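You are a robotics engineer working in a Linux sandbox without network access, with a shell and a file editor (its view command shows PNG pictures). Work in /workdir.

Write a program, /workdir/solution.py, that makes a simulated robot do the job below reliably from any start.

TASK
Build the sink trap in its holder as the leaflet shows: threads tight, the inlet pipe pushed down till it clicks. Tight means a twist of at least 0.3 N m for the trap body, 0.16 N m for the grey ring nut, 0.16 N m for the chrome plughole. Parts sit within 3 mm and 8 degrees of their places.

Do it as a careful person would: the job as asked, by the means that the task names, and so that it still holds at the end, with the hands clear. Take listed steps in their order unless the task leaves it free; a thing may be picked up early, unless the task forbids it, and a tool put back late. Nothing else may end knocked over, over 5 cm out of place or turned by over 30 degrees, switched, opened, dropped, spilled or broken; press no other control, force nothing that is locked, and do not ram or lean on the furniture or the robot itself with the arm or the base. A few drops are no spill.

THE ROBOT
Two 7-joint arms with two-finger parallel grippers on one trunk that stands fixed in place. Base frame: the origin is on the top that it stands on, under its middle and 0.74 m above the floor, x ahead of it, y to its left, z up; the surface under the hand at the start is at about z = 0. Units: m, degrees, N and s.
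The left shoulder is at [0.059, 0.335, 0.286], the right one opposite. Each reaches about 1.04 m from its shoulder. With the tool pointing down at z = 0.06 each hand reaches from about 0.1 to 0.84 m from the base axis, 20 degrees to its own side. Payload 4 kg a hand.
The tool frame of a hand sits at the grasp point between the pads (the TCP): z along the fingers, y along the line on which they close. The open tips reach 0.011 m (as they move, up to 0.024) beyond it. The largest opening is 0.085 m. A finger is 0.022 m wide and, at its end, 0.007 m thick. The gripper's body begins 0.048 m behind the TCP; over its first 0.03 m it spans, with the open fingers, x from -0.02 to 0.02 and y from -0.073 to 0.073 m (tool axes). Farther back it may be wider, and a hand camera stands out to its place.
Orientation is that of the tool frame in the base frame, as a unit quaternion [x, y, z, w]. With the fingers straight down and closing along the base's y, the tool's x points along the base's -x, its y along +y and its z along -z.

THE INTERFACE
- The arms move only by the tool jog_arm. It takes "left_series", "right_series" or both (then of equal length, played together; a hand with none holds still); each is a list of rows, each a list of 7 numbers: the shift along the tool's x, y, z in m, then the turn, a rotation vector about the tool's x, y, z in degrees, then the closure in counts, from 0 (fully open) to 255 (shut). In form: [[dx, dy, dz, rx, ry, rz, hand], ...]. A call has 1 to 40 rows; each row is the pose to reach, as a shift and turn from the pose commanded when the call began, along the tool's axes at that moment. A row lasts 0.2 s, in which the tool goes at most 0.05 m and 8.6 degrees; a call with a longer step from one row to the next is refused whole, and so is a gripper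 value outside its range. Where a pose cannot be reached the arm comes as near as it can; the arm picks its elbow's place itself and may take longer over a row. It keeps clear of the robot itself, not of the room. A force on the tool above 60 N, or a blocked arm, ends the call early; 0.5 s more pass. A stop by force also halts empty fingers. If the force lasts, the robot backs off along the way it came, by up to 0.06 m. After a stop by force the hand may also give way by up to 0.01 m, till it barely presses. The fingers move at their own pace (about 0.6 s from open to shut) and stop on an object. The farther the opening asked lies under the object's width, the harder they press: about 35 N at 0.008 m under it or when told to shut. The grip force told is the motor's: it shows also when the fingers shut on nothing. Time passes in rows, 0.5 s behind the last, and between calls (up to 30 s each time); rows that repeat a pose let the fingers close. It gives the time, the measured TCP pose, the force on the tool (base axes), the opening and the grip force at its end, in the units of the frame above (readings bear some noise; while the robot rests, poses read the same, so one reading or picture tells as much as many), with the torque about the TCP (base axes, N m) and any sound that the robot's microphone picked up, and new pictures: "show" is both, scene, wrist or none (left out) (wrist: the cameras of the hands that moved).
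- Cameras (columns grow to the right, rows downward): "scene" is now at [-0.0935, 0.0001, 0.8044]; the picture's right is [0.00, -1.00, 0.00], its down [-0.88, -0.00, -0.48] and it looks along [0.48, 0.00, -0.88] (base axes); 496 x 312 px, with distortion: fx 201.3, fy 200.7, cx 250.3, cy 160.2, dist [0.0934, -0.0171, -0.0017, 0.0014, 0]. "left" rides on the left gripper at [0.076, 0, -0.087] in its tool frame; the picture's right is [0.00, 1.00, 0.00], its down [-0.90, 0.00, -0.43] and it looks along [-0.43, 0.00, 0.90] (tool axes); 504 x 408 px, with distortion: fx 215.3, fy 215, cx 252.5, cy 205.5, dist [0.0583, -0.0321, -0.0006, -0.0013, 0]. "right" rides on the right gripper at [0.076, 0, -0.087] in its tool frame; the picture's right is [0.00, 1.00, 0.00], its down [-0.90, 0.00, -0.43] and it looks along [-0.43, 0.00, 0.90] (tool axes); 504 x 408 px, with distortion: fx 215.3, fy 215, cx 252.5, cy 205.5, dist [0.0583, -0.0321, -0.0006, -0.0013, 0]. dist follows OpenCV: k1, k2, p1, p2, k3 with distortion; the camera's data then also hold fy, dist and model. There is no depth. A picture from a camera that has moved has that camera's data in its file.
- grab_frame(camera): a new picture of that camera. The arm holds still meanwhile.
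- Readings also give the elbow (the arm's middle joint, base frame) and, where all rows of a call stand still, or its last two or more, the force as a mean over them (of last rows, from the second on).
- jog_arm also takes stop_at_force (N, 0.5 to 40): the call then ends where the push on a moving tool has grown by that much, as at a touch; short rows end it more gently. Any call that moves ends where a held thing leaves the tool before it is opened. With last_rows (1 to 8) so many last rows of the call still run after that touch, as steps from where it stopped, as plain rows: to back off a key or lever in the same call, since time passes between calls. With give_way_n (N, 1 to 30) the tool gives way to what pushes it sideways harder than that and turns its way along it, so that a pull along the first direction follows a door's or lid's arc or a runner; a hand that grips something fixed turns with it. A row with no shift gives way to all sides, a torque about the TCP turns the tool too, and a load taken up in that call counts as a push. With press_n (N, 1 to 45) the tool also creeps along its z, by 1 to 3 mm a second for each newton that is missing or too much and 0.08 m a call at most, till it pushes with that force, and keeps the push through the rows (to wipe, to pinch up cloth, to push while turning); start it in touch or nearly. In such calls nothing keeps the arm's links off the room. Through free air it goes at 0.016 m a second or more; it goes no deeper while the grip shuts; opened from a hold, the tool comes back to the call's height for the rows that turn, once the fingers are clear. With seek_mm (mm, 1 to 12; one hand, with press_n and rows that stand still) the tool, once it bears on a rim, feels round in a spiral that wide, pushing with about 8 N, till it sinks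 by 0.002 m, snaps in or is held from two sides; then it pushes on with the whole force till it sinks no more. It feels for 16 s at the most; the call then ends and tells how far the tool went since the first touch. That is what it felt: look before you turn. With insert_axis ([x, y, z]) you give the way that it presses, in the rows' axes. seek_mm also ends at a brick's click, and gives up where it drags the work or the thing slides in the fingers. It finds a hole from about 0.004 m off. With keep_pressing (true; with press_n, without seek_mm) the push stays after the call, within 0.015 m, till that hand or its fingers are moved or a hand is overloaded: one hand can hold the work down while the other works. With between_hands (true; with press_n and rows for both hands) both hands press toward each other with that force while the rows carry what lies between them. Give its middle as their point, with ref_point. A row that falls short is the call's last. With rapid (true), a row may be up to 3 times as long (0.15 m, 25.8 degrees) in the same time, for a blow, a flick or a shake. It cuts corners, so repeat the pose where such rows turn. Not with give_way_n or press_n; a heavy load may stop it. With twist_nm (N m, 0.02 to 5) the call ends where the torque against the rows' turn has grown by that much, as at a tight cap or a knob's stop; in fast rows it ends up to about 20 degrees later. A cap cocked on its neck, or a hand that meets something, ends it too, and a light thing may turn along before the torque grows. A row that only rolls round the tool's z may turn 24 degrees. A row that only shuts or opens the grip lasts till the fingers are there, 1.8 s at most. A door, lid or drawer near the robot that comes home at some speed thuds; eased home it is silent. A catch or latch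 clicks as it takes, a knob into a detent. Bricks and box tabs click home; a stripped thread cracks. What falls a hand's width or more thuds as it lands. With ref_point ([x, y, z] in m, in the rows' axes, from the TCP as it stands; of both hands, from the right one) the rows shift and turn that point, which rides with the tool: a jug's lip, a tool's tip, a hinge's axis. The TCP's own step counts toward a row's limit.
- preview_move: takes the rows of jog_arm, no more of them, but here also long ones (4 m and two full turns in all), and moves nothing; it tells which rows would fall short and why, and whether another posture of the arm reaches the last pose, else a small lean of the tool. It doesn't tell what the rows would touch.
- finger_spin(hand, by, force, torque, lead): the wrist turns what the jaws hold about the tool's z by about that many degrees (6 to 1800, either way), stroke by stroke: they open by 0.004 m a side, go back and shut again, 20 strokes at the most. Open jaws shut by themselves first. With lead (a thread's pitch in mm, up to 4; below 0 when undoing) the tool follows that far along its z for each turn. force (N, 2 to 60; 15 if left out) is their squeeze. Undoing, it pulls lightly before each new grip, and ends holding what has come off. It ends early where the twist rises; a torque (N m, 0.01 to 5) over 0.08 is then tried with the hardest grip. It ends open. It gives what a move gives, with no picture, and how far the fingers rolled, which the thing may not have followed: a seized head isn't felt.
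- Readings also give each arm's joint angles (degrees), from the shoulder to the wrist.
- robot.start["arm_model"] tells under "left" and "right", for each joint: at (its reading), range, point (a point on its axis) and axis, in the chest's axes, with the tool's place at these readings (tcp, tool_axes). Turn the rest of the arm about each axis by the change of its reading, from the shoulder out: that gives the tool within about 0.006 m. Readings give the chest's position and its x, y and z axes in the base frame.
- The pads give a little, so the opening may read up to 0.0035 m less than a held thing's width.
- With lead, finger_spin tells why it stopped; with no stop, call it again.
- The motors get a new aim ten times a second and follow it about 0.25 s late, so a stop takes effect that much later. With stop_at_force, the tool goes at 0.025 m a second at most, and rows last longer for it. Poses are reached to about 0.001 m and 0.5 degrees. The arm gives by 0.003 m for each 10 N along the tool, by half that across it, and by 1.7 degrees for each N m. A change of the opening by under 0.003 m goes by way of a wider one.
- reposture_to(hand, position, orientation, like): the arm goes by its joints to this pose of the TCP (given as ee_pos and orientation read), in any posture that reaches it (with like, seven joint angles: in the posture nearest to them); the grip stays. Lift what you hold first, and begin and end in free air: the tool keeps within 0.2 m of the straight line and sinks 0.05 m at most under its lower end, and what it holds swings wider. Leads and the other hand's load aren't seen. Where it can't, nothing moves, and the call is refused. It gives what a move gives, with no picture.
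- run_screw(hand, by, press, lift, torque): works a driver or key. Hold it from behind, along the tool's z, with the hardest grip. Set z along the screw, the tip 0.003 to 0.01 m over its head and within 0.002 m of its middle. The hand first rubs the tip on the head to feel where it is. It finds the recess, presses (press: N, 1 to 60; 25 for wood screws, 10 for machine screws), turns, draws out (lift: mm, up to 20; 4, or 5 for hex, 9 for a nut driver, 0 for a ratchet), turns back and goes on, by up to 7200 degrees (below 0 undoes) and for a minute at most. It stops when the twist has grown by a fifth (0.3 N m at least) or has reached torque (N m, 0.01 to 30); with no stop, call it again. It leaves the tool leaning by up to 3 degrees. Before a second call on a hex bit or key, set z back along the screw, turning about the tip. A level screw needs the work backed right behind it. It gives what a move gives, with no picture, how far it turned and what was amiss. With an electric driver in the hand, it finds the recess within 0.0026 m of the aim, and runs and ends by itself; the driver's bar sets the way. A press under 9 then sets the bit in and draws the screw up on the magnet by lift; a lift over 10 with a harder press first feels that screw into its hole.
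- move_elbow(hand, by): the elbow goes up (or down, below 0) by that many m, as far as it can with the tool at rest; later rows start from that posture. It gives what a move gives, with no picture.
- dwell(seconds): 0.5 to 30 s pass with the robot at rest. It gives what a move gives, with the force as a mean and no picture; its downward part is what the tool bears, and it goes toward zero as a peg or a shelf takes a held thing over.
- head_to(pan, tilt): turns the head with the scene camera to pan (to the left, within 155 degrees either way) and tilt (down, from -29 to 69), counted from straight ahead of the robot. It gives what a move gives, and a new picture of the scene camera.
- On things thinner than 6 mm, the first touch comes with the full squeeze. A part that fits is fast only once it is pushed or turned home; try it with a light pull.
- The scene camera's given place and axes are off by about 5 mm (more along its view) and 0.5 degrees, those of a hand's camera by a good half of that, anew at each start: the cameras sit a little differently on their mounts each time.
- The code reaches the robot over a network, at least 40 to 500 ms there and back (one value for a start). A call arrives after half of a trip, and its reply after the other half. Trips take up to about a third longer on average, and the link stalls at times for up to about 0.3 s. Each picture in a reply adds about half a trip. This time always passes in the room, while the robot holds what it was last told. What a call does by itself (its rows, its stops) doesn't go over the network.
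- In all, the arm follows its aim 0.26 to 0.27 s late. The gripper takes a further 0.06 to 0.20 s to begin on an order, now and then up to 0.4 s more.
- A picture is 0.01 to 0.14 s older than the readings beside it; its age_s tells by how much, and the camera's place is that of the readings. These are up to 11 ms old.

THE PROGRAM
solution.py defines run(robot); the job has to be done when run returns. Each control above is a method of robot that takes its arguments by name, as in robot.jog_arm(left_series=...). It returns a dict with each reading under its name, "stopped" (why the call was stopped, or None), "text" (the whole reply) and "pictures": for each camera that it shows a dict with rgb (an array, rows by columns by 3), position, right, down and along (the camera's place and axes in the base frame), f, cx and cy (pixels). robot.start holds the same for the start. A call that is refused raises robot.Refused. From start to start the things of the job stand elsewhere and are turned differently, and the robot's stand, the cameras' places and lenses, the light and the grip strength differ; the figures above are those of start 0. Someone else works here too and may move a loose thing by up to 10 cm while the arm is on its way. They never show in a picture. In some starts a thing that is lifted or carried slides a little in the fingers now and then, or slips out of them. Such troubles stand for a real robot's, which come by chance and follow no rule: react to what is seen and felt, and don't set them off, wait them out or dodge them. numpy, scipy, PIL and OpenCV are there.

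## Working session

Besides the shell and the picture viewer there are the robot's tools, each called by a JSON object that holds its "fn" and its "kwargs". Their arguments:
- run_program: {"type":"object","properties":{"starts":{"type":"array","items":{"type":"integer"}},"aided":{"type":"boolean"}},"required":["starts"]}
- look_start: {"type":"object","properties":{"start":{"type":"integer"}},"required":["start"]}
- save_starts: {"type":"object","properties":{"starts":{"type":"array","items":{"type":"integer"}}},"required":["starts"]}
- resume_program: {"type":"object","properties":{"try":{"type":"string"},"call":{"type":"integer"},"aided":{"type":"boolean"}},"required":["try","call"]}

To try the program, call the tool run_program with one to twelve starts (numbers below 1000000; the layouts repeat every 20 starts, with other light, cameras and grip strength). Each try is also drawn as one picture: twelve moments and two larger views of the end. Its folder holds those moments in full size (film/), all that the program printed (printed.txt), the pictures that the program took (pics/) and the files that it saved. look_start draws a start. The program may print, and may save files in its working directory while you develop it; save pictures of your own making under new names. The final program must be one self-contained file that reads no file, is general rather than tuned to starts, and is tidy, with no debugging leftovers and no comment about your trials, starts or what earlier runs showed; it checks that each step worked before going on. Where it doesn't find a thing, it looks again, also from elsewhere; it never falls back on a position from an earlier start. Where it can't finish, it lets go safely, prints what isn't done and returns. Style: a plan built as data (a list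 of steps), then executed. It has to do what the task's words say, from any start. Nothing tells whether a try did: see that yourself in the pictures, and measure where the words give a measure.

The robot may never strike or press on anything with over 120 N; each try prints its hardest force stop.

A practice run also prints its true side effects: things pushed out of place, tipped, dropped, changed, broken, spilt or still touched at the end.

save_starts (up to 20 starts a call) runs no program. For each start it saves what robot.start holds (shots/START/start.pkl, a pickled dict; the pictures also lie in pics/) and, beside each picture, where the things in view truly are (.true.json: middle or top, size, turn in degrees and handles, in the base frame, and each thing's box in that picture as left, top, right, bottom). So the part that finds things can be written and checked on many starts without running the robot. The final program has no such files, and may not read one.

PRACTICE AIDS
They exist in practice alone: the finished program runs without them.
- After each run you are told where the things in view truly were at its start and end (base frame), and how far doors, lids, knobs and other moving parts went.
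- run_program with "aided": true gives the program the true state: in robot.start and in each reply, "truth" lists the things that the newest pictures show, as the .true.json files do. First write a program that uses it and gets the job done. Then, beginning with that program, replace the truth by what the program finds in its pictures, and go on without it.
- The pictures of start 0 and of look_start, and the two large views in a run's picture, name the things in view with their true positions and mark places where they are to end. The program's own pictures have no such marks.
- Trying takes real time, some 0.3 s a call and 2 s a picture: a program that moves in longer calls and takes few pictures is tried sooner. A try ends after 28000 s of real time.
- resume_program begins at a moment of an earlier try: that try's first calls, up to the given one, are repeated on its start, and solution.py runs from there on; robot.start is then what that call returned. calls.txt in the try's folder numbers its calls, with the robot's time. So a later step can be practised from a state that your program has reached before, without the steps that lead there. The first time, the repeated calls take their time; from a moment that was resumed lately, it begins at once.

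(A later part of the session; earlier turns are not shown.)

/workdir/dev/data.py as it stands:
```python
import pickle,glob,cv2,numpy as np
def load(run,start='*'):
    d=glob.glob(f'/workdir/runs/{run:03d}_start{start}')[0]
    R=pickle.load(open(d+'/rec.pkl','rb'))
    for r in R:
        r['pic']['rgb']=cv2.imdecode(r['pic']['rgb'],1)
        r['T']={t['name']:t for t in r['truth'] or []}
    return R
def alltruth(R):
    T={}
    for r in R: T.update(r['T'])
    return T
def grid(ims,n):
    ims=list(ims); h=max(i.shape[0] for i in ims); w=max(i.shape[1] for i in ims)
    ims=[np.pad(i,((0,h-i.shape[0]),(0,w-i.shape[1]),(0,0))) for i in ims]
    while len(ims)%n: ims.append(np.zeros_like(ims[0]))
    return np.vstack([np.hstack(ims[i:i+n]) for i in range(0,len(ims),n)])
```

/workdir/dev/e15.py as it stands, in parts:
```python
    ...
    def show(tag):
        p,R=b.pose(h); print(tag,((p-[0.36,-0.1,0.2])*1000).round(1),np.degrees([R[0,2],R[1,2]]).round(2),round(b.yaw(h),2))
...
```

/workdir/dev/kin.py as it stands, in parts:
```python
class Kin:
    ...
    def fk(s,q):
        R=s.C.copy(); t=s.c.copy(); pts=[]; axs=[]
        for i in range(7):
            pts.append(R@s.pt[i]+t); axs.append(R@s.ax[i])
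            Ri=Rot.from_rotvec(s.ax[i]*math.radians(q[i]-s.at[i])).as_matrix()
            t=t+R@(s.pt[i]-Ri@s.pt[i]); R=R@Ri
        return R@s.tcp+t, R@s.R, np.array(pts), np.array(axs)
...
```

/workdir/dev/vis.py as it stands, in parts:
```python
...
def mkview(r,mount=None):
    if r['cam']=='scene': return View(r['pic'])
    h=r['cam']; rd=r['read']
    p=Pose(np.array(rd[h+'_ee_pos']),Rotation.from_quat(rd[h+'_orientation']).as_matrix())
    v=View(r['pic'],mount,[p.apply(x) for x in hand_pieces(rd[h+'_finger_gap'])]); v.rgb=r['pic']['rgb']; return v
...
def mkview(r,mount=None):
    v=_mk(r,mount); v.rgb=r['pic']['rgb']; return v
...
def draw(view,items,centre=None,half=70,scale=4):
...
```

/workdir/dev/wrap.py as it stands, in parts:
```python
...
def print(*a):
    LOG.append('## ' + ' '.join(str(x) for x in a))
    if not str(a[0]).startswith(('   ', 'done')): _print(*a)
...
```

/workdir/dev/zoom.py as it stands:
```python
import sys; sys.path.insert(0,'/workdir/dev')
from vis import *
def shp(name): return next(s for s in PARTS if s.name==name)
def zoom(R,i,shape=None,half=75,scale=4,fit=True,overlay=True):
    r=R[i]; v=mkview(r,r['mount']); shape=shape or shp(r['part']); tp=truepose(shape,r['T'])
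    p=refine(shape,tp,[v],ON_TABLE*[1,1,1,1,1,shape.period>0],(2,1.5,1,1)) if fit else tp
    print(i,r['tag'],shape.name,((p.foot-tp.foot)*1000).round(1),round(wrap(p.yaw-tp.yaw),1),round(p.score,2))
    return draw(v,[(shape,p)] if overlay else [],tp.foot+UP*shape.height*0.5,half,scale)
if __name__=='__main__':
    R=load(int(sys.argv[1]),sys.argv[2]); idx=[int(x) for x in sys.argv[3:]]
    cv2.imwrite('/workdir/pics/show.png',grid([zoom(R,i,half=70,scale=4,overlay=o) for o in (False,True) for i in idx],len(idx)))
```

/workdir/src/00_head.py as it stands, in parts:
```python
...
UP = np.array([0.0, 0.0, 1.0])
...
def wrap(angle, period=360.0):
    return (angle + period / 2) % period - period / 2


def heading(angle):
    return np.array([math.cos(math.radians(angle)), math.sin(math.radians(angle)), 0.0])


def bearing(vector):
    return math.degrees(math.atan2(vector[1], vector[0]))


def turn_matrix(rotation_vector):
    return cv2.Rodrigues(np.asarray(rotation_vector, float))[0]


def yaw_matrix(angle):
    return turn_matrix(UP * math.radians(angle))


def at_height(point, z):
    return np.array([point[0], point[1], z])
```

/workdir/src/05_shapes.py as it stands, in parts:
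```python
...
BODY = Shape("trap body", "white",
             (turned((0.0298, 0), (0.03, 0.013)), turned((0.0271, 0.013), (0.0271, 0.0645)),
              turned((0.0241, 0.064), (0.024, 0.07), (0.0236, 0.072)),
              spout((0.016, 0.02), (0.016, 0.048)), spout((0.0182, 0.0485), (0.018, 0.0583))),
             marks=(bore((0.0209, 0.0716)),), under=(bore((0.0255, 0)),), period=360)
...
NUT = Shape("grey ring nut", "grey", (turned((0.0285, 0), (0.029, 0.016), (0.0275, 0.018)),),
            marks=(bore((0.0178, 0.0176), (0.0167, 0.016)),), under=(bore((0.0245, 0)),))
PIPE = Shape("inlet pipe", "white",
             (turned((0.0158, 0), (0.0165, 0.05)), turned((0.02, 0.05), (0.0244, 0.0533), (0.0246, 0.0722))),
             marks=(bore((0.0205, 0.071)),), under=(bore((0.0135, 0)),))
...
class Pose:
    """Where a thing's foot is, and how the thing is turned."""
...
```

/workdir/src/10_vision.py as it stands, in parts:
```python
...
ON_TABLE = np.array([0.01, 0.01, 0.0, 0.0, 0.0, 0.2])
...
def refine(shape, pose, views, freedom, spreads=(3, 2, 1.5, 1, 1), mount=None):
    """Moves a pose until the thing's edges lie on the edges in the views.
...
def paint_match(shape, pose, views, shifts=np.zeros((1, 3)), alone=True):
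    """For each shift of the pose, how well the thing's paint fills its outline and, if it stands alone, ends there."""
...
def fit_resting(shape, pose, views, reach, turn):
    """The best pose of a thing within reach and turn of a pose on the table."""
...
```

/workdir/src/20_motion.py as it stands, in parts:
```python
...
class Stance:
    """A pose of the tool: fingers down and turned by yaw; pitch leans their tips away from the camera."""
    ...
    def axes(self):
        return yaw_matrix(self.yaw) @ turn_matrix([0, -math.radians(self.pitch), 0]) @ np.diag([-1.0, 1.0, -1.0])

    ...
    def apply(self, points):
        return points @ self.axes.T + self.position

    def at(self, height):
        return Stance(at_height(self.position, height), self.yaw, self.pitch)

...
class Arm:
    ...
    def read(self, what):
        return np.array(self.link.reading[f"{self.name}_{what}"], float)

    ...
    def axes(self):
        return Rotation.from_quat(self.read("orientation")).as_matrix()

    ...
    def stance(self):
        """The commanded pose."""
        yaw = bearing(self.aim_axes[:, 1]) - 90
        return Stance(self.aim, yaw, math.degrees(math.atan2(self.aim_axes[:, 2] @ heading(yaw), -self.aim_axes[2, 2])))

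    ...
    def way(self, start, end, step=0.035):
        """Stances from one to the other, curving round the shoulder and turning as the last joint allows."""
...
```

```bash
cd /workdir && cat dev/kin.py; head -40 dev/k2.py; for s in 20 25; do grep -E "carry/glide|put_aside/move" runs/033_start$s/log.txt | sed 's#trials/trial/##' | sed -E 's/ F\[.*J\[/ J[/' | cut -c1-150; done
```

```text
class Kin:
    def __init__(s, start, h):
        m=start['arm_model'][h]
        s.at=np.array(m['at']); s.rng=np.array(m['range']); s.pt=np.array(m['point']); s.ax=np.array(m['axis'])
        s.ax/=np.linalg.norm(s.ax,axis=1)[:,None]
        s.tcp=np.array(m['tcp']); s.R=np.array(m['tool_axes']).T
        s.C=np.array(start['chest axes']).T; s.c=np.array(start['chest position'])
    def fk(s,q):
        R=s.C.copy(); t=s.c.copy(); pts=[]; axs=[]
        for i in range(7):
            pts.append(R@s.pt[i]+t); axs.append(R@s.ax[i])
            Ri=Rot.from_rotvec(s.ax[i]*math.radians(q[i]-s.at[i])).as_matrix()
            t=t+R@(s.pt[i]-Ri@s.pt[i]); R=R@Ri
        return R@s.tcp+t, R@s.R, np.array(pts), np.array(axs)
    def ik(s,p,R,q0,iters=60,pull=0.3):
        q=np.array(q0,float)
        for it in range(iters):
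            t,Rt,pts,axs=s.fk(q)
            e=np.r_[p-t,0.3*Rot.from_matrix(R@Rt.T).as_rotvec()]
            J=np.vstack([np.cross(axs,t-pts).T,0.3*axs.T])
            Jp=J.T@np.linalg.inv(J@J.T+1e-5*np.eye(6))
            g=np.zeros(7); g[2]=-math.radians(q[2])
            dq=Jp@e+(pull if it<iters-8 else 0)*(np.eye(7)-Jp@J)@g
            dq=np.degrees(dq); dq*=min(1,15/max(np.abs(dq).max(),1e-9))
            q=np.clip(q+dq,s.rng[:,0],s.rng[:,1])
        return q,np.linalg.norm(e)
exec(open('dev/lib0.py').read()); exec(open('dev/kin.py').read())
np.set_printoptions(precision=3,suppress=True,linewidth=150)
st=pickle.load(open('shots/0/start.pkl','rb'))
for h,sg in (('right',1),('left',-1)):
  k=Kin(st,h)
  for cam,pitch in [((0.365,-0.03-sg*0.14,0.15),65),((0.365,-0.03-sg*0.14,0.10),50),((0.365,-0.03-sg*0.14,0.2),70)]:
    for yaw in (90,60):
      R=down(sg*yaw,pitch); p=np.array(cam)-R@np.array([0.076,0,-0.087])
      for q0 in ([0,30,0,100,60,80,90],[0,30,0,100,-60,80,-90],[0,30,0,100,60,-80,90]):
        q,e=k.ik(p,R,q0); print(h,cam,pitch,yaw,q.round(0),round(e,4),k.fk(q)[2][3])
246 topple/carry/glide l t613.0 p[0.4838, 0.2066, 0.1352] y129.9 z[ 34.5 -41.3] J[-52, 62, -40, 141, 57, -43, 32] 
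383 put_aside/carry/glide l t967.8 p[0.4524, 0.2505, 0.0483] y-150.2 z[46.8 26.8] J[101, 90, 55, 137, -44, -11, -68] 
384 put_aside/move l t971.5 p[0.4527, 0.2504, 0.0336] y-150.2 z[46.8 26.9] J[101, 91, 52, 136, -51, -12, -64] stopped in row 15 (left hand): the force
615 topple/carry/glide r t1515.3 p[0.3509, 0.2245, 0.1048] y-149.9 z[46.6 26.9] J[102, 59, 25, 113, -59, -46, -2] 
647 topple/carry/glide r t1595.2 p[0.1627, -0.0258, 0.1082] y-60.2 z[-26.7  46.8] J[-37, 108, -81, 140, 78, 33, 33] 
814 put_aside/carry/glide l t2061.6 p[0.2359, -0.0885, 0.0481] y79.9 z[ -9.3 -53.1] J[5, 76, -30, 135, 58, -50, 42] hardest press of base, trunk or ar
815 put_aside/move l t2065.4 p[0.2363, -0.0874, 0.0327] y79.9 z[ -9.3 -53.1] J[5, 79, -30, 134, 59, -50, 42] hardest press of base, trunk or arm so fa
952 topple/carry/glide l t2335.3 p[0.3481, -0.3084, 0.0967] y129.7 z[ 34.3 -41.4] J[102, 65, 38, 110, -19, -45, -31] hardest press of base, trunk or a
986 put_aside/carry/glide r t2409.2 p[0.427, -0.3831, 0.0406] y120.2 z[ 27.1 -46.5] J[70, 75, 35, 130, -106, -31, -9] hardest press of base, trunk or 
987 put_aside/move r t2412.4 p[0.4279, -0.3826, 0.0281] y120.2 z[ 27.1 -46.5] J[70, 77, 34, 129, -107, -31, -10] hardest press of base, trunk or arm s
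1013 put_aside/carry/glide r t2457.2 p[0.4292, -0.3848, 0.0346] y120.3 z[ 27.2 -46.5] J[19, 75, -28, 128, -89, -97, -20] hardest press of base, trunk 
1014 put_aside/move r t2460.2 p[0.4285, -0.3843, 0.0214] y120.2 z[ 27.1 -46.5] J[20, 77, -27, 127, -89, -97, -21] hardest press of base, trunk or arm 
1221 topple/carry/glide r t2793.4 p[0.2846, 0.1165, 0.1062] y-90.0 z[-0.1 53.8] J[-6, 82, -59, 136, 19, -39, 71] hardest press of base, trunk or arm s
1344 put_aside/carry/glide l t3034.6 p[0.1612, -0.0239, 0.0353] y100.1 z[-1.2  6.2] J[40, 51, -53, 113, 52, 52, -44] hardest press of base, trunk or a
1345 put_aside/move l t3038.3 p[0.1609, -0.0225, 0.0209] y100.1 z[-1.2  6.2] J[41, 53, -51, 114, 54, 50, -45] hardest press of base, trunk or arm so f
69 topple/carry/glide r t141.3 p[0.4813, -0.4112, 0.0455] y110.2 z[ 18.7 -50.6] J[72, 88, 61, 118, 2, 21, -114] 
120 put_aside/carry/glide r t260.9 p[0.4754, -0.4233, 0.0855] y-160.0 z[41.5 15. ] J[-89, 84, -80, 141, -46, -40, 126] 
121 put_aside/move r t264.4 p[0.4752, -0.4236, 0.0722] y-159.9 z[41.6 15.3] J[-89, 86, -78, 141, -43, -40, 126] stopped in row 15 (right hand): the fo
184 put_aside/carry/glide r t366.9 p[0.4845, -0.4212, 0.0962] y160.1 z[0.  0.1] J[-55, 68, -86, 105, -110, -81, 112] 
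185 put_aside/move r t370.7 p[0.4853, -0.4204, 0.0802] y160.1 z[0.  0.1] J[-54, 69, -85, 105, -109, -80, 112] stopped in row 16 (right hand): the forc
230 put_aside/carry/glide r t444.6 p[0.4855, -0.4199, 0.0933] y160.2 z[ 0. -0.] J[-54, 68, -86, 105, -110, -81, 112] 
231 put_aside/move r t448.3 p[0.4839, -0.4208, 0.0793] y160.2 z[ 0. -0.] J[-54, 69, -84, 106, -109, -80, 112] stopped in row 15 (right hand): the forc
301 put_aside/carry/glide r t549.4 p[0.4854, -0.4216, 0.0956] y160.0 z[0.2 0.2] J[-55, 68, -86, 104, -110, -81, 113] 
302 put_aside/move r t553.4 p[0.4859, -0.4225, 0.0801] y160.0 z[0.  0.2] J[-54, 69, -84, 105, -109, -79, 112] stopped in row 16 (right hand): the forc
322 topple/carry/glide l t587.8 p[0.4838, 0.1345, 0.0831] y120.0 z[ 26.9 -46.5] J[-52, 84, -56, 133, 34, -24, 66] 
457 put_aside/carry/glide l t930.3 p[0.4785, 0.1542, 0.048] y-169.9 z[53.   9.4] J[100, 86, 51, 137, -37, -31, -67] 
458 put_aside/move l t933.8 p[0.4772, 0.1542, 0.0329] y-169.8 z[53.   9.4] J[100, 88, 49, 136, -40, -32, -67] 
486 put_aside/carry/glide l t1005.3 p[0.5083, 0.1271, 0.0907] y130.4 z[ 34.9 -41. ] J[-52, 100, -71, 138, 175, 41, -73] 
487 put_aside/move l t1009.0 p[0.5068, 0.1291, 0.0753] y130.4 z[ 34.9 -41. ] J[-54, 108, -74, 137, 168, 41, -60] stopped in row 16 (left hand): the fo
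516 put_aside/carry/glide l t1061.5 p[0.5187, 0.1292, 0.0893] y-179.8 z[53.8  0.3] J[94, 84, 60, 140, -14, -45, -76] 
517 put_aside/move l t1065.5 p[0.52, 0.1308, 0.0719] y-179.8 z[53.8  0.2] J[93, 86, 58, 139, -16, -46, -77] stopped in row 16 (left hand): the force o
543 put_aside/carry/glide l t1122.3 p[0.4929, 0.1175, 0.094] y120.2 z[ 27.1 -46.6] J[27, 71, 47, 135, 59, -116, -9] 
544 put_aside/move l t1126.0 p[0.4915, 0.1192, 0.0782] y120.2 z[ 27.1 -46.5] J[12, 65, 26, 134, 63, -98, 3] stopped in row 16 (left hand): the force o
562 topple/carry/glide r t1164.8 p[0.2081, 0.0843, 0.0568] y-60.0 z[-26.9  46.6] J[-2, 76, -42, 123, 103, -27, 3] 
663 put_aside/carry/glide r t1444.2 p[0.2109, 0.0831, 0.0587] y-70.3 z[-18.2  50.6] J[18, 66, -13, 132, 75, -61, 21] 
664 put_aside/move r t1448.2 p[0.2066, 0.0824, 0.043] y-70.2 z[-18.2  50.7] J[19, 70, -12, 132, 74, -62, 24] stopped in row 16 (right hand): the force
693 topple/carry/glide r t1517.4 p[0.5445, -0.1319, 0.1564] y-118.7 z[12.2 21.9] J[-32, 56, -78, 104, 60, 46, -3] 
694 topple/carry/glide r t1524.8 p[0.4327, 0.246, 0.0601] y-109.9 z[18.8 50.1] J[5, 104, -80, 110, 173, 48, -75] 
788 put_aside/carry/glide l t1776.6 p[0.4522, 0.2734, 0.0456] y-139.9 z[39.2 32.8] J[95, 83, 60, 134, 3, -1, -110] 
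789 put_aside/move l t1780.3 p[0.4515, 0.2721, 0.0295] y-139.9 z[39.2 32.7] J[95, 85, 58, 133, 1, -1, -111] stopped in row 16 (left hand): the force o
828 topple/carry/glide r t1866.1 p[0.4531, 0.003, 0.0572] y-169.7 z[52.9  9.6] J[99, 73, 39, 131, -46, -46, -41] 
893 put_aside/carry/glide l t2029.2 p[0.4563, -0.0103, 0.0344] y119.9 z[ 25.  -43.6] J[-5, 71, -34, 134, 23, -58, 44] 
894 put_aside/move l t2033.0 p[0.4558, -0.0105, 0.0192] y120.0 z[ 25.  -43.5] J[-5, 73, -33, 133, 24, -59, 45] stopped in row 16 (left hand): the forc
1131 topple/carry/glide l t2510.8 p[0.2421, -0.0838, 0.0555] y60.1 z[-26.9 -46.7] J[-18, 99, -71, 117, 44, 18, 68] 
```

```bash
cd /workdir && cat > dev/k3.py <<'EOF'
import sys,re,pickle; sys.path.insert(0,'/workdir/dev')
from vis import *
Rot=Rotation
exec(open('/workdir/dev/kin.py').read())
np.set_printoptions(precision=3,suppress=True,linewidth=150)
st=pickle.load(open('/workdir/shots/0/start.pkl','rb'))
K={h:Kin(st,h) for h in('left','right')}
class L: reading=dict(st)
ARM={h:Arm(L,h) for h in K}
def track(k,q,stances,W=np.ones(7),sub=2):
    q=np.array(q,float); Q=[]
    for s in stances:
        for it in range(sub):
            t,Rt,pts,axs=k.fk(q)
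            e=np.r_[s.position-t,0.3*Rot.from_matrix(s.axes@Rt.T).as_rotvec()]
            J=np.vstack([np.cross(axs,t-pts).T,0.3*axs.T])*W
            q=np.clip(q+np.degrees(W*(J.T@np.linalg.solve(J@J.T+1e-4*np.eye(6),e))),k.rng[:,0],k.rng[:,1])
        Q.append(q)
    return np.array(Q)
def parse(path):
    out=[]
    for l in open(path):
        m=re.match(r'(\d+) (\S+) ([lr]) t\S+ p\[(.*?)\] y(\S+) z\[(.*?)\].*J\[(.*?)\](.*)',l)
        if m:
            z=np.radians([float(x) for x in m[6].split()]); yaw=float(m[5])
            out.append((int(m[1]),m[2],{'l':'left','r':'right'}[m[3]],Stance(np.array(eval(m[4])),yaw,math.degrees(math.asin(z@heading(yaw)[:2]))),np.array(eval(m[7]),float)))
    return out
if __name__=='__main__':
    k=K['right']; print(k.rng.T); print(k.fk(np.zeros(7)))
    print(K['left'].fk(np.zeros(7))[3])
    P=parse('/workdir/runs/033_start20/log.txt'); n=0
    for a,b in zip(P,P[1:]):
        if a[2]==b[2] and b[1].endswith('/move') and np.abs(a[4]-b[4]).max()>25 and 300<b[0]<460:
            q=track(K[a[2]],a[4],ARM[a[2]].way(a[3],b[3],0.01))[-1]
            print(b[0],a[4].astype(int),b[4].astype(int),q.round().astype(int)); n+=1
            if n>16: break
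EOF
python dev/k3.py
```

```text
[[-175. -126. -175.    2. -175. -117. -175.]
 [ 175.  126.  175.  145.  175.  117.  175.]]
(array([ 0.06 , -0.329,  1.33 ]), array([[-1.,  0., -0.],
       [-0., -1.,  0.],
       [-0.,  0.,  1.]]), array([[ 0.06 , -0.33 ,  0.158],
       [ 0.06 , -0.335,  0.286],
       [ 0.06 , -0.342,  0.496],
       [ 0.06 , -0.335,  0.707],
       [ 0.06 , -0.329,  0.915],
       [ 0.06 , -0.329,  1.021],
       [ 0.06 , -0.329,  1.188]]), array([[ 0.,  0.,  1.],
       [-0.,  1.,  0.],
       [ 0., -0., -1.],
       [-0.,  1., -0.],
       [ 0., -0., -1.],
       [-0.,  1., -0.],
       [ 0., -0., -1.]]))
[[ 0.  0. -1.]
 [-0.  1.  0.]
 [ 0. -0.  1.]
 [-0.  1. -0.]
 [ 0.  0.  1.]
 [-0.  1. -0.]
 [ 0. -0.  1.]]
306 [-38  43 -90  87  43  92  50] [-42  29 -44  86 -10  78 -78] [-42  29 -44  86 -10  78 -78]
309 [-42  29 -44  86 -10  78 -78] [-38  44 -38 102  -4  50 -72] [-38  44 -39 102  -4  50 -72]
314 [-37  48 -38 104  -2  45 -72] [-42  29 -45  87 -10  78 -78] [-42  29 -45  87 -10  77 -78]
315 [-42  29 -45  87 -10  78 -78] [-38  40 -84  87  39  88  33] [-38  40 -84  87  39  88  33]
317 [-38  40 -84  87  39  88  33] [-24  22 -46  87  16  77 -85] [-25  22 -47  88  16  77 -85]
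327 [-38  43 -89  88  43  91  50] [-40  29 -42  85 -10  80 -76] [-40  29 -44  85 -10  79 -77]
330 [-40  29 -42  85 -10  80 -76] [-37  44 -38 101  -4  52 -70] [-37  44 -37 101  -4  52 -69]
335 [-36  48 -36 102  -3  47 -69] [-40  29 -42  85 -10  79 -76] [-40  29 -43  85 -10  79 -76]
336 [-40  29 -42  85 -10  79 -76] [-38  39 -83  88  38  87  33] [-38  38 -81  87  37  87  34]
338 [-38  39 -83  88  38  87  33] [-24  22 -44  87  15  77 -84] [-24  22 -46  87  16  77 -84]
348 [-37  42 -87  87  42  90  51] [-37  33 -44  79  -6  86 -70] [-37  33 -43  79  -6  86 -70]
351 [-37  33 -44  79  -6  86 -70] [-35  47 -39  95   0  59 -65] [-35  47 -39  95   0  59 -65]
358 [-33  50 -37  97   1  54 -64] [-37  33 -44  80  -6  85 -70] [-36  33 -43  80  -7  85 -70]
359 [-37  33 -44  80  -6  85 -70] [-38  38 -82  87  38  87  34] [-38  38 -82  87  38  87  34]
361 [-38  38 -82  87  38  87  34] [-23  21 -44  88  15  77 -84] [-24  22 -45  88  16  77 -84]
371 [-37  42 -87  87  42  90  51] [-37  32 -43  81  -7  84 -72] [-37  32 -43  81  -8  84 -72]
374 [-37  32 -43  81  -7  84 -72] [-34  46 -37  96  -2  57 -65] [-35  46 -38  97  -1  57 -66]
```

```bash
cd /workdir && cat > dev/k4.py <<'EOF'
from k3 import *
def posture(arm, stance):
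    reach = stance.wrist - arm.shoulder
    span = np.linalg.norm(reach)
    lean = math.acos(reach[2] / span) - math.acos((0.421**2 + span**2 - 0.314**2) / (2 * 0.421 * span))
    bend = math.acos((span**2 - 0.421**2 - 0.314**2) / (2 * 0.421 * 0.314))
    forearm = yaw_matrix(bearing(reach)) @ turn_matrix([0, lean + bend, 0])
    a, b, c = Rotation.from_matrix(forearm.T @ stance.axes @ yaw_matrix(180)).as_euler("ZYZ", degrees=True)
    if abs(a) > 90: a, b, c = wrap(a + 180), -b, wrap(c + 180)
    return np.array([-arm.side * bearing(reach), math.degrees(lean), 0, math.degrees(bend), arm.side * a, b, arm.side * c])
if __name__=='__main__':
  arm=ARM['left']; k=K['left']
  for pitch in (-70,-50,-30,-15):
    print('pitch',pitch)
    for d in (0.27,0.33,0.4,0.48):
        o=[]
        for roll in (0,10,25,45,70,100,-45):
            w=at_height(arm.shoulder+d*heading(-30),0); yaw=roll-180-30
            s=Stance(w,yaw,pitch); s=Stance(at_height(2*w-s.wrist,0.03),yaw,pitch)
            q=posture(arm,s.at(0.3)); err=np.linalg.norm(k.fk(q)[0]-s.at(0.3).position)
            Q=track(k,q,arm.way(s.at(0.3),s,0.005))
            o.append(f"{Q[:,1].max():.0f}/{Q[-1,2]:.0f}/{Q[-1,5]:.0f}/{Q[-1,6]:.0f}"+('!' if err>0.02 else ''))
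        print('  ',d,'  '.join(o))
EOF
cd dev && python k4.py; python - <<'EOF'
from k3 import *
for r in ('032_start21','032_start25','029_start20'):
    P=parse(f'/workdir/runs/{r}/log.txt'); P.sort(key=lambda p:-p[4][1])
    print(r,[(p[0],p[1][-28:],p[4][:4].astype(int).tolist()) for p in P[:1]], [(p[1][-28:],p[4][:4].astype(int).tolist()) for p in P if 'screw_into' not in p[1]][:1])
EOF
```

```text
pitch -70
   0.27 71/1/-95/-0  71/-0/-95/-4  71/-1/-93/-9  71/-1/-89/-16  71/0/-80/-23  85/45/16/-175  71/2/-90/16
   0.33 68/1/-82/-0  68/-1/-82/-1  68/-2/-81/-3  68/-1/-79/-7  68/1/-74/-12  75/34/34/-175  68/3/-80/7
   0.4 67/0/-68/-0  67/-2/-69/2  67/-3/-70/4  67/-1/-70/2  67/1/-68/1  67/3/67/-175  67/2/-70/-3
   0.48 69/0/-54/-0  69/-5/-55/8  69/-5/-58/12  69/-1/-60/13  69/3/63/-164  69/2/72/-163  69/2/-61/-14
pitch -50
   0.27 54/-2/-63/2  57/-20/-67/16  55/-13/67/-175  57/-20/72/-175  60/-30/80/-175  54/10/41/-175  56/22/72/175
   0.33 52/-1/-51/1  57/-26/57/-155  54/-14/56/-168  53/-7/55/-175  53/-5/54/-175  52/8/44/-175  52/7/55/175
   0.4 53/-1/-39/1  64/48/-44/-59  54/-12/45/-162  53/-1/43/-168  53/6/42/-167  53/5/49/-165  53/1/44/168
   0.48 57/-1/-27/1  61/33/-28/-47  73/59/-28/-95  57/10/30/-157  57/10/39/-148  57/4/55/-150  57/-9/30/157
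pitch -30
   0.27 39/-3/-30/4  41/24/-31/-30  52/55/-38/-75  39/-5/32/-175  39/1/29/-175  40/15/21/-175  39/5/32/175
   0.33 40/-2/-20/2  41/15/-20/-25  45/37/-21/-64  53/55/-21/-109  42/23/13/-161  40/11/27/-154  56/-54/-22/113
   0.4 43/-1/-10/2  43/11/-9/-22  45/25/-8/-56  47/32/-1/-97  44/18/18/-126  43/8/35/-141  48/-31/-1/100
   0.48 48/-0/1/1  48/7/2/-20  49/15/5/-50  49/18/13/-83  48/11/28/-110  48/5/44/-131  50/-17/13/85
pitch -15
   0.27 33/-1/-8/3  32/6/-7/-16  33/15/-7/-44  34/23/-4/-77  34/22/3/-110  33/14/12/-135  35/-23/-4/82
   0.33 35/-0/1/2  35/4/1/-15  35/10/2/-39  35/14/6/-69  35/13/12/-100  35/9/21/-126  36/-14/6/73
   0.4 39/-0/10/1  39/2/10/-14  39/6/12/-36  39/8/15/-63  39/8/22/-92  39/5/30/-120  39/-8/15/66
   0.48 45/-0/20/1  45/1/20/-13  44/3/22/-33  44/5/25/-59  44/5/32/-87  44/3/39/-115  45/-5/26/60
032_start21 [(32, 'survey/measure_holder/move', [2, 54, -73, 102])] [('survey/measure_holder/move', [2, 54, -73, 102])]Traceback (most recent call last):
  File "<stdin>", line 3, in <module>
  File "/workdir/dev/k3.py", line 26, in parse
    out.append((int(m[1]),m[2],{'l':'left','r':'right'}[m[3]],Stance(np.array(eval(m[4])),yaw,math.degrees(math.asin(z@heading(yaw)[:2]))),np.array(eval(m[7]),float)))
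                                                                                                           ~~~~~~~~~^^^^^^^^^^^^^^^^^^^^
ValueError: math domain error
```

```bash
cd /workdir && awk '($1>=478 && $1<=489) || ($1>=509 && $1<=519)|| ($1>=540 && $1<=546)' runs/033_start25/log.txt | sed 's#trials/trial/##' | cut -c1-190; python - <<'EOF'
import sys; sys.path.insert(0,'dev')
from zoom import *
R=load(33,25)
idx=[i for i,r in enumerate(R) if 476<r['n']<516 and 'take' in r['tag']]
print([(i,R[i]['n'],R[i]['T'].get('trap body',{}).get('centre'),R[i]['T'].get('trap body',{}).get('tilt')) for i in idx])
cv2.imwrite('pics/show.png',grid([R[i]['pic']['rgb'][:,:,::-1] for i in idx if 'sight' in R[i]['tag'] or R[i]['read']['left_finger_force']>5][:6],3))
EOF
```

```text
478 pick/take/settle/move l t990.1 p[0.5438, 0.1881, 0.1029] y-145.5 z[16.1 11. ] F[-0.2, -0.5, -0.5] T[-0.01, -0.02, -0.01] g0.0744/0.0 J[14, 36, -18, 104, 46, 41, -99] 
479 pick/take/move l t993.2 p[0.5422, 0.1865, 0.0372] y-145.5 z[16.1 11. ] F[0.5, 0.5, 0.5] T[0.03, 0.0, -0.01] g0.0744/0.2 J[19, 43, -12, 106, 54, 33, -108] 
480 pick/take/sight/look PIC 162
481 pick/take/settle/move l t994.5 p[0.5373, 0.1906, 0.0386] y-145.5 z[16.1 10.9] F[0.0, 0.4, 0.4] T[-0.02, 0.01, -0.02] g0.0744/0.0 J[19, 42, -12, 108, 54, 32, -109] 
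482 pick/take/settle/move l t995.5 p[0.5373, 0.1906, 0.0384] y-145.5 z[16.1 11. ] F[0.0, -0.4, -0.5] T[0.0, 0.02, 0.0] g0.0744/0.0 J[19, 42, -12, 108, 54, 32, -109] 
483 pick/take/set_fingers l t997.2 p[0.5375, 0.1915, 0.0385] y-145.5 z[16.1 11. ] F[-1.0, 0.6, 0.7] T[0.07, 0.02, 0.01] g0.0544/35.9 J[18, 42, -12, 108, 54, 32, -108] 
484 pick/take/look PIC 163
485 put_aside/free_spot/can_reach every row is in reach
486 put_aside/carry/glide l t1005.3 p[0.5083, 0.1271, 0.0907] y130.4 z[ 34.9 -41. ] F[-0.1, -0.8, -0.5] T[-0.01, -0.01, -0.02] g0.0544/36.1 J[-52, 100, -71, 138, 175, 41, -73] 
487 put_aside/move l t1009.0 p[0.5068, 0.1291, 0.0753] y130.4 z[ 34.9 -41. ] F[0.0, 0.3, 1.1] T[0.0, -0.01, 0.02] g0.0544/36.0 J[-54, 108, -74, 137, 168, 41, -60] stopped in row 16 (left han
488 put_aside/release/set_fingers l t1010.2 p[0.5069, 0.1292, 0.0753] y130.0 z[ 34.6 -41.2] F[-0.6, -0.4, 0.3] T[0.02, 0.0, 0.01] g0.0682/0.1 J[-55, 108, -74, 136, 168, 40, -60] 
489 search/<lambda>/look_round/rise/move l t1012.4 p[0.507, 0.1298, 0.3007] y130.0 z[ 34.6 -41.2] F[0.4, 0.6, 0.3] T[0.02, 0.02, 0.0] g0.0682/0.1 J[-56, 69, -101, 135, 131, 31, -71] 
509 pick/take/sight/look PIC 171
510 pick/take/settle/move l t1050.6 p[0.5526, 0.0922, 0.0362] y112.2 z[  7.3 -18.3] F[-0.1, -0.1, 0.1] T[0.03, -0.01, 0.01] g0.0741/0.1 J[56, 66, 71, 102, 91, -74, -68] 
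511 pick/take/settle/move l t1051.6 p[0.5526, 0.0923, 0.036] y112.3 z[  7.5 -17.8] F[-0.1, 0.6, 0.0] T[-0.03, -0.03, -0.03] g0.0741/0.1 J[56, 66, 72, 102, 91, -75, -68] 
512 pick/take/settle/move l t1052.6 p[0.5531, 0.0931, 0.036] y112.3 z[  7.6 -17.9] F[-0.3, -0.5, 0.4] T[-0.01, 0.04, -0.02] g0.0741/0.0 J[56, 66, 72, 102, 91, -75, -68] 
513 pick/take/set_fingers l t1054.2 p[0.5531, 0.093, 0.0361] y112.3 z[  7.6 -17.9] F[0.6, -1.2, 0.7] T[-0.01, 0.0, 0.01] g0.0527/32.5 J[56, 66, 72, 102, 91, -75, -68] 
514 pick/take/look PIC 172
515 put_aside/free_spot/can_reach every row is in reach
516 put_aside/carry/glide l t1061.5 p[0.5187, 0.1292, 0.0893] y-179.8 z[53.8  0.3] F[1.1, 0.5, -1.0] T[0.03, 0.0, 0.01] g0.0527/33.6 J[94, 84, 60, 140, -14, -45, -76] 
517 put_aside/move l t1065.5 p[0.52, 0.1308, 0.0719] y-179.8 z[53.8  0.2] F[-0.1, -0.2, 0.7] T[-0.03, 0.03, 0.0] g0.0527/32.7 J[93, 86, 58, 139, -16, -46, -77] stopped in row 16 (left hand):
518 put_aside/release/set_fingers l t1066.7 p[0.52, 0.1308, 0.0718] y-179.8 z[53.8  0.3] F[-0.4, 0.4, 0.6] T[-0.02, 0.02, 0.0] g0.0687/0.0 J[93, 86, 58, 139, -16, -46, -77] 
519 search/<lambda>/look_round/rise/move l t1068.8 p[0.5198, 0.1293, 0.3006] y-179.9 z[53.8  0.1] F[0.2, -0.4, 1.2] T[0.03, 0.02, 0.02] g0.0687/0.0 J[107, 46, 90, 138, 9, -22, -56] 
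540 pick/take/set_fingers l t1114.3 p[0.567, 0.1415, 0.0394] y-176.0 z[0. 0.] F[0.1, -0.2, 0.3] T[-0.01, 0.0, -0.02] g0.0529/32.4 J[57, 76, 84, 87, 104, -85, -155] 
541 pick/take/look PIC 181
542 put_aside/free_spot/can_reach every row is in reach
543 put_aside/carry/glide l t1122.3 p[0.4929, 0.1175, 0.094] y120.2 z[ 27.1 -46.6] F[0.4, 0.0, -0.9] T[0.01, -0.01, -0.01] g0.0529/32.9 J[27, 71, 47, 135, 59, -116, -9] 
544 put_aside/move l t1126.0 p[0.4915, 0.1192, 0.0782] y120.2 z[ 27.1 -46.5] F[0.1, 0.6, 0.6] T[0.02, 0.0, 0.05] g0.0529/33.1 J[12, 65, 26, 134, 63, -98, 3] stopped in row 16 (left hand): th
545 put_aside/release/set_fingers l t1127.4 p[0.4914, 0.1181, 0.078] y120.2 z[ 27.1 -46.5] F[-0.2, 0.6, 0.0] T[0.01, 0.02, -0.01] g0.0686/0.1 J[12, 65, 26, 134, 63, -98, 3] 
546 topple/pick/take/approach/use/park/rise/move l t1130.5 p[0.4909, 0.1208, 0.3595] y120.2 z[ 27.1 -46.5] F[0.4, -1.1, 0.2] T[0.02, -0.01, -0.02] g0.0686/0.0 J[22, 12, 36, 128, 87, -69, -46
[(161, 477, [0.513, 0.19, 0.031], 93), (162, 480, [0.506, 0.195, 0.025], 93), (163, 484, [0.506, 0.192, 0.025], 93), (169, 503, [0.557, 0.123, 0.025], 93), (170, 505, [0.557, 0.123, 0.025], 93), (171, 509, [0.557, 0.123, 0.025], 93), (172, 514, [0.556, 0.123, 0.025], 93)]
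```

View /workdir/pics/show.png

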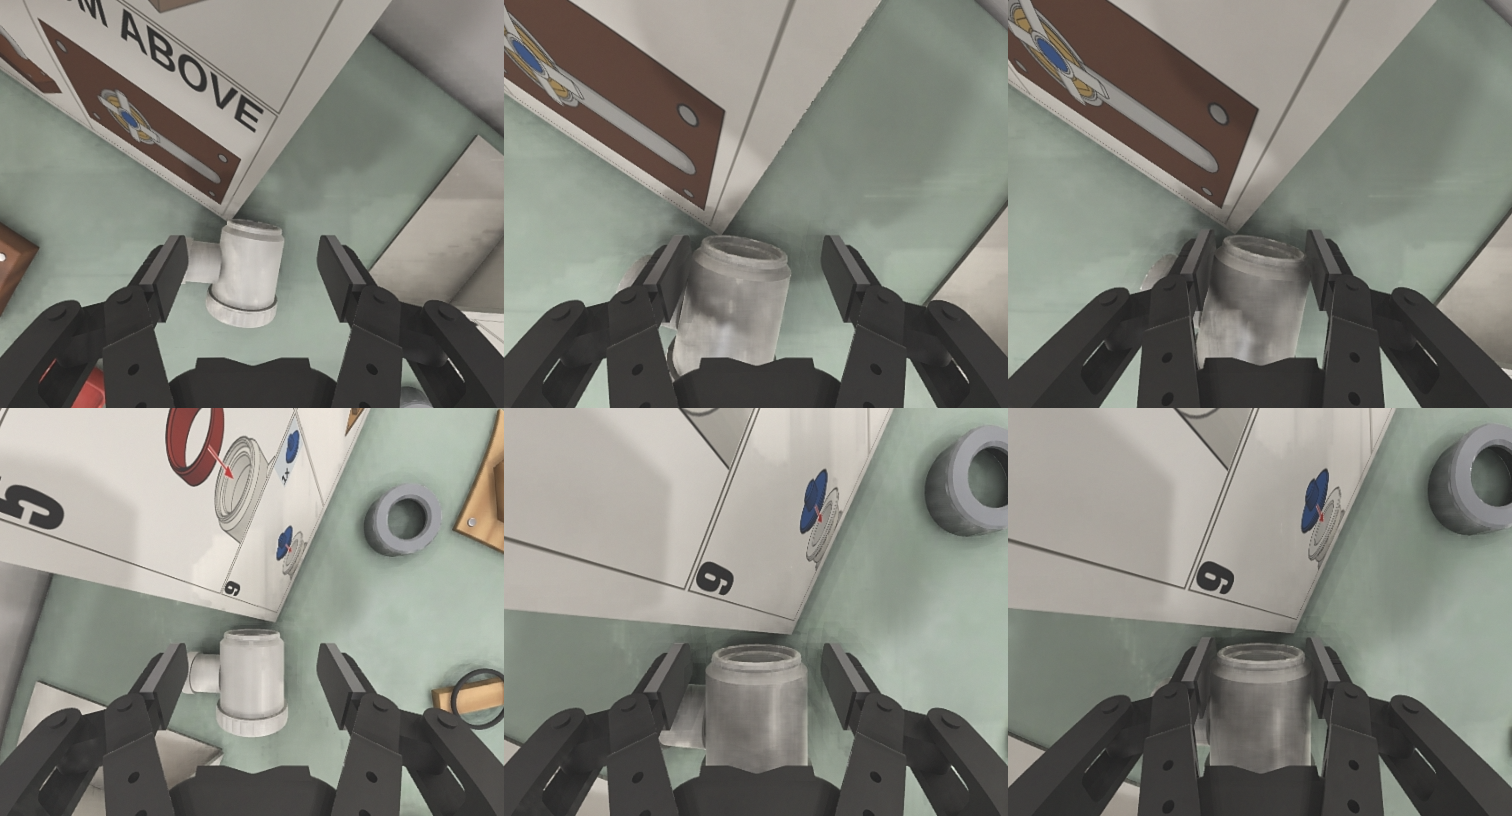

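```bash
cd /workdir && awk '($1>=266 && $1<=276) || ($1>=400 && $1<=409)|| ($1>=664 && $1<=674)' runs/033_start20/log.txt | grep take | sed 's#trials/trial/##' | cut -c1-110,150-230; python - <<'EOF'
import sys; sys.path.insert(0,'dev')
from zoom import *
R=load(33,20)
ims=[]
def upside(sh,T):
    t=T[sh.name]; c=np.array(t['centre'])
    if sh is BODY: c=c-0.014*heading(t['yaw'])
    return Pose(at_height(c,sh.height),yaw_matrix(t['yaw'])@np.diag([1,-1,-1.]))
for i,sh,f in ((19,PIPE,truepose),(20,PIPE,truepose),(76,BODY,upside),(77,BODY,upside),(203,NUT,upside),(204,NUT,upside)):
    r=R[i]; v=mkview(r,r['mount']); p=f(sh,r['T'])
    q=fit_resting(sh,p,[v],0.007,min(sh.period/2,30))
    print(i,r['tag'][-20:],round(q.score,2),paint_match(sh,p,[v]),paint_match(sh,p,[v],alone=False),refine(sh,p,[v],ON_TABLE,(2,1.5,1,1)).score)
    ims.append(draw(v,[(sh,p)],p.apply(UP*sh.height/2),110,2))
cv2.imwrite('pics/show.png',grid(ims,3))
EOF
```

```text
266 pick/take/move l t668.6 p[0.479, 0.2806, 0.1158] y-104.8 z[ -7.4 -27.5] F[-0.2, -0.2, -0.7] T[0.02, -0.04,54, -75] 
267 pick/take/sight/look PIC 76
268 pick/take/settle/move l t670.1 p[0.4779, 0.2816, 0.1159] y-104.8 z[ -7.4 -27.5] F[0.2, -0.1, -0.4] T[0.0, 99, 4, 54, -75] 
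269 pick/take/move l t672.3 p[0.4778, 0.2819, 0.0768] y-104.9 z[ -7.5 -27.5] F[0.2, -0.7, -0.3] T[-0.04, 0.02,, 49, -74] 
270 pick/take/sight/look PIC 77
400 pick/take/approach/can_reach every row is in reach
401 pick/take/look PIC 124
402 pick/take/move l t1022.9 p[0.5308, 0.2758, 0.0992] y-161.5 z[-14.1  -4.8] F[0.5, -0.8, -0.1] T[-0.01, -0.084, -126, -88, 116] 
403 pick/take/sight/look PIC 125
404 pick/take/settle/move l t1024.3 p[0.5341, 0.2725, 0.0998] y-161.5 z[-14.   -4.8] F[-0.8, -0.7, -0.2] T[0.0, 102, 83, -126, -88, 116] 
405 pick/take/move l t1025.7 p[0.5354, 0.2724, 0.0926] y-161.6 z[-13.9  -4.6] F[0.7, 0.0, 0.7] T[0.02, 0.02, 025, -88, 115] stopped in row 4 (left hand): the force on the tool changed by as m
664 pick/take/approach/travel/move r t1643.3 p[0.1901, -0.0565, 0.2997] y-139.3 z[-21.7 -18.7] F[-0.3, -0.7, 0[-90, -31, -121, 88, -21, 106, 12] hardest press of base, trunk or arm so far: 57
665 pick/take/approach/can_reach every row is in reach
666 pick/take/look PIC 202
667 pick/take/move r t1646.0 p[0.1908, -0.0578, 0.0599] y-139.3 z[-21.6 -18.8] F[-0.4, 0.1, 0.1] T[0.0, -0.01,5, -36, 75, 25] hardest press of base, trunk or arm so far: 57 N / stops so far: 
668 pick/take/sight/look PIC 203
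669 pick/take/settle/move r t1647.3 p[0.1901, -0.0557, 0.0597] y-139.3 z[-21.6 -18.8] F[0.4, -0.2, 0.3] T[-0.0 -131, 105, -36, 75, 24] hardest press of base, trunk or arm so far: 57 N / stops
670 pick/take/move r t1649.5 p[0.1896, -0.0556, 0.0227] y-139.3 z[-21.6 -18.8] F[-0.6, -0.8, 0.0] T[0.01, -0.0 105, -40, 72, 26] hardest press of base, trunk or arm so far: 57 N / stops so fa
671 pick/take/sight/look PIC 204
19 pick/take/sight/look 0.46 [0.37937113] [0.48385208] 0.7706239819526672
20 pick/take/sight/look 0.32 [0.24958808] [0.4094582] 0.6146262884140015
76 pick/take/sight/look 0.52 [0.50247924] [0.52670864] 0.7311861515045166
77 pick/take/sight/look 0.33 [0.35163413] [0.44497647] 0.500819981098175
203 pick/take/sight/look 0.41 [0.69837651] [0.69841114] 0.5170412063598633
204 pick/take/sight/look 0.39 [0.60379603] [0.6073418] 0.5137666463851929
```

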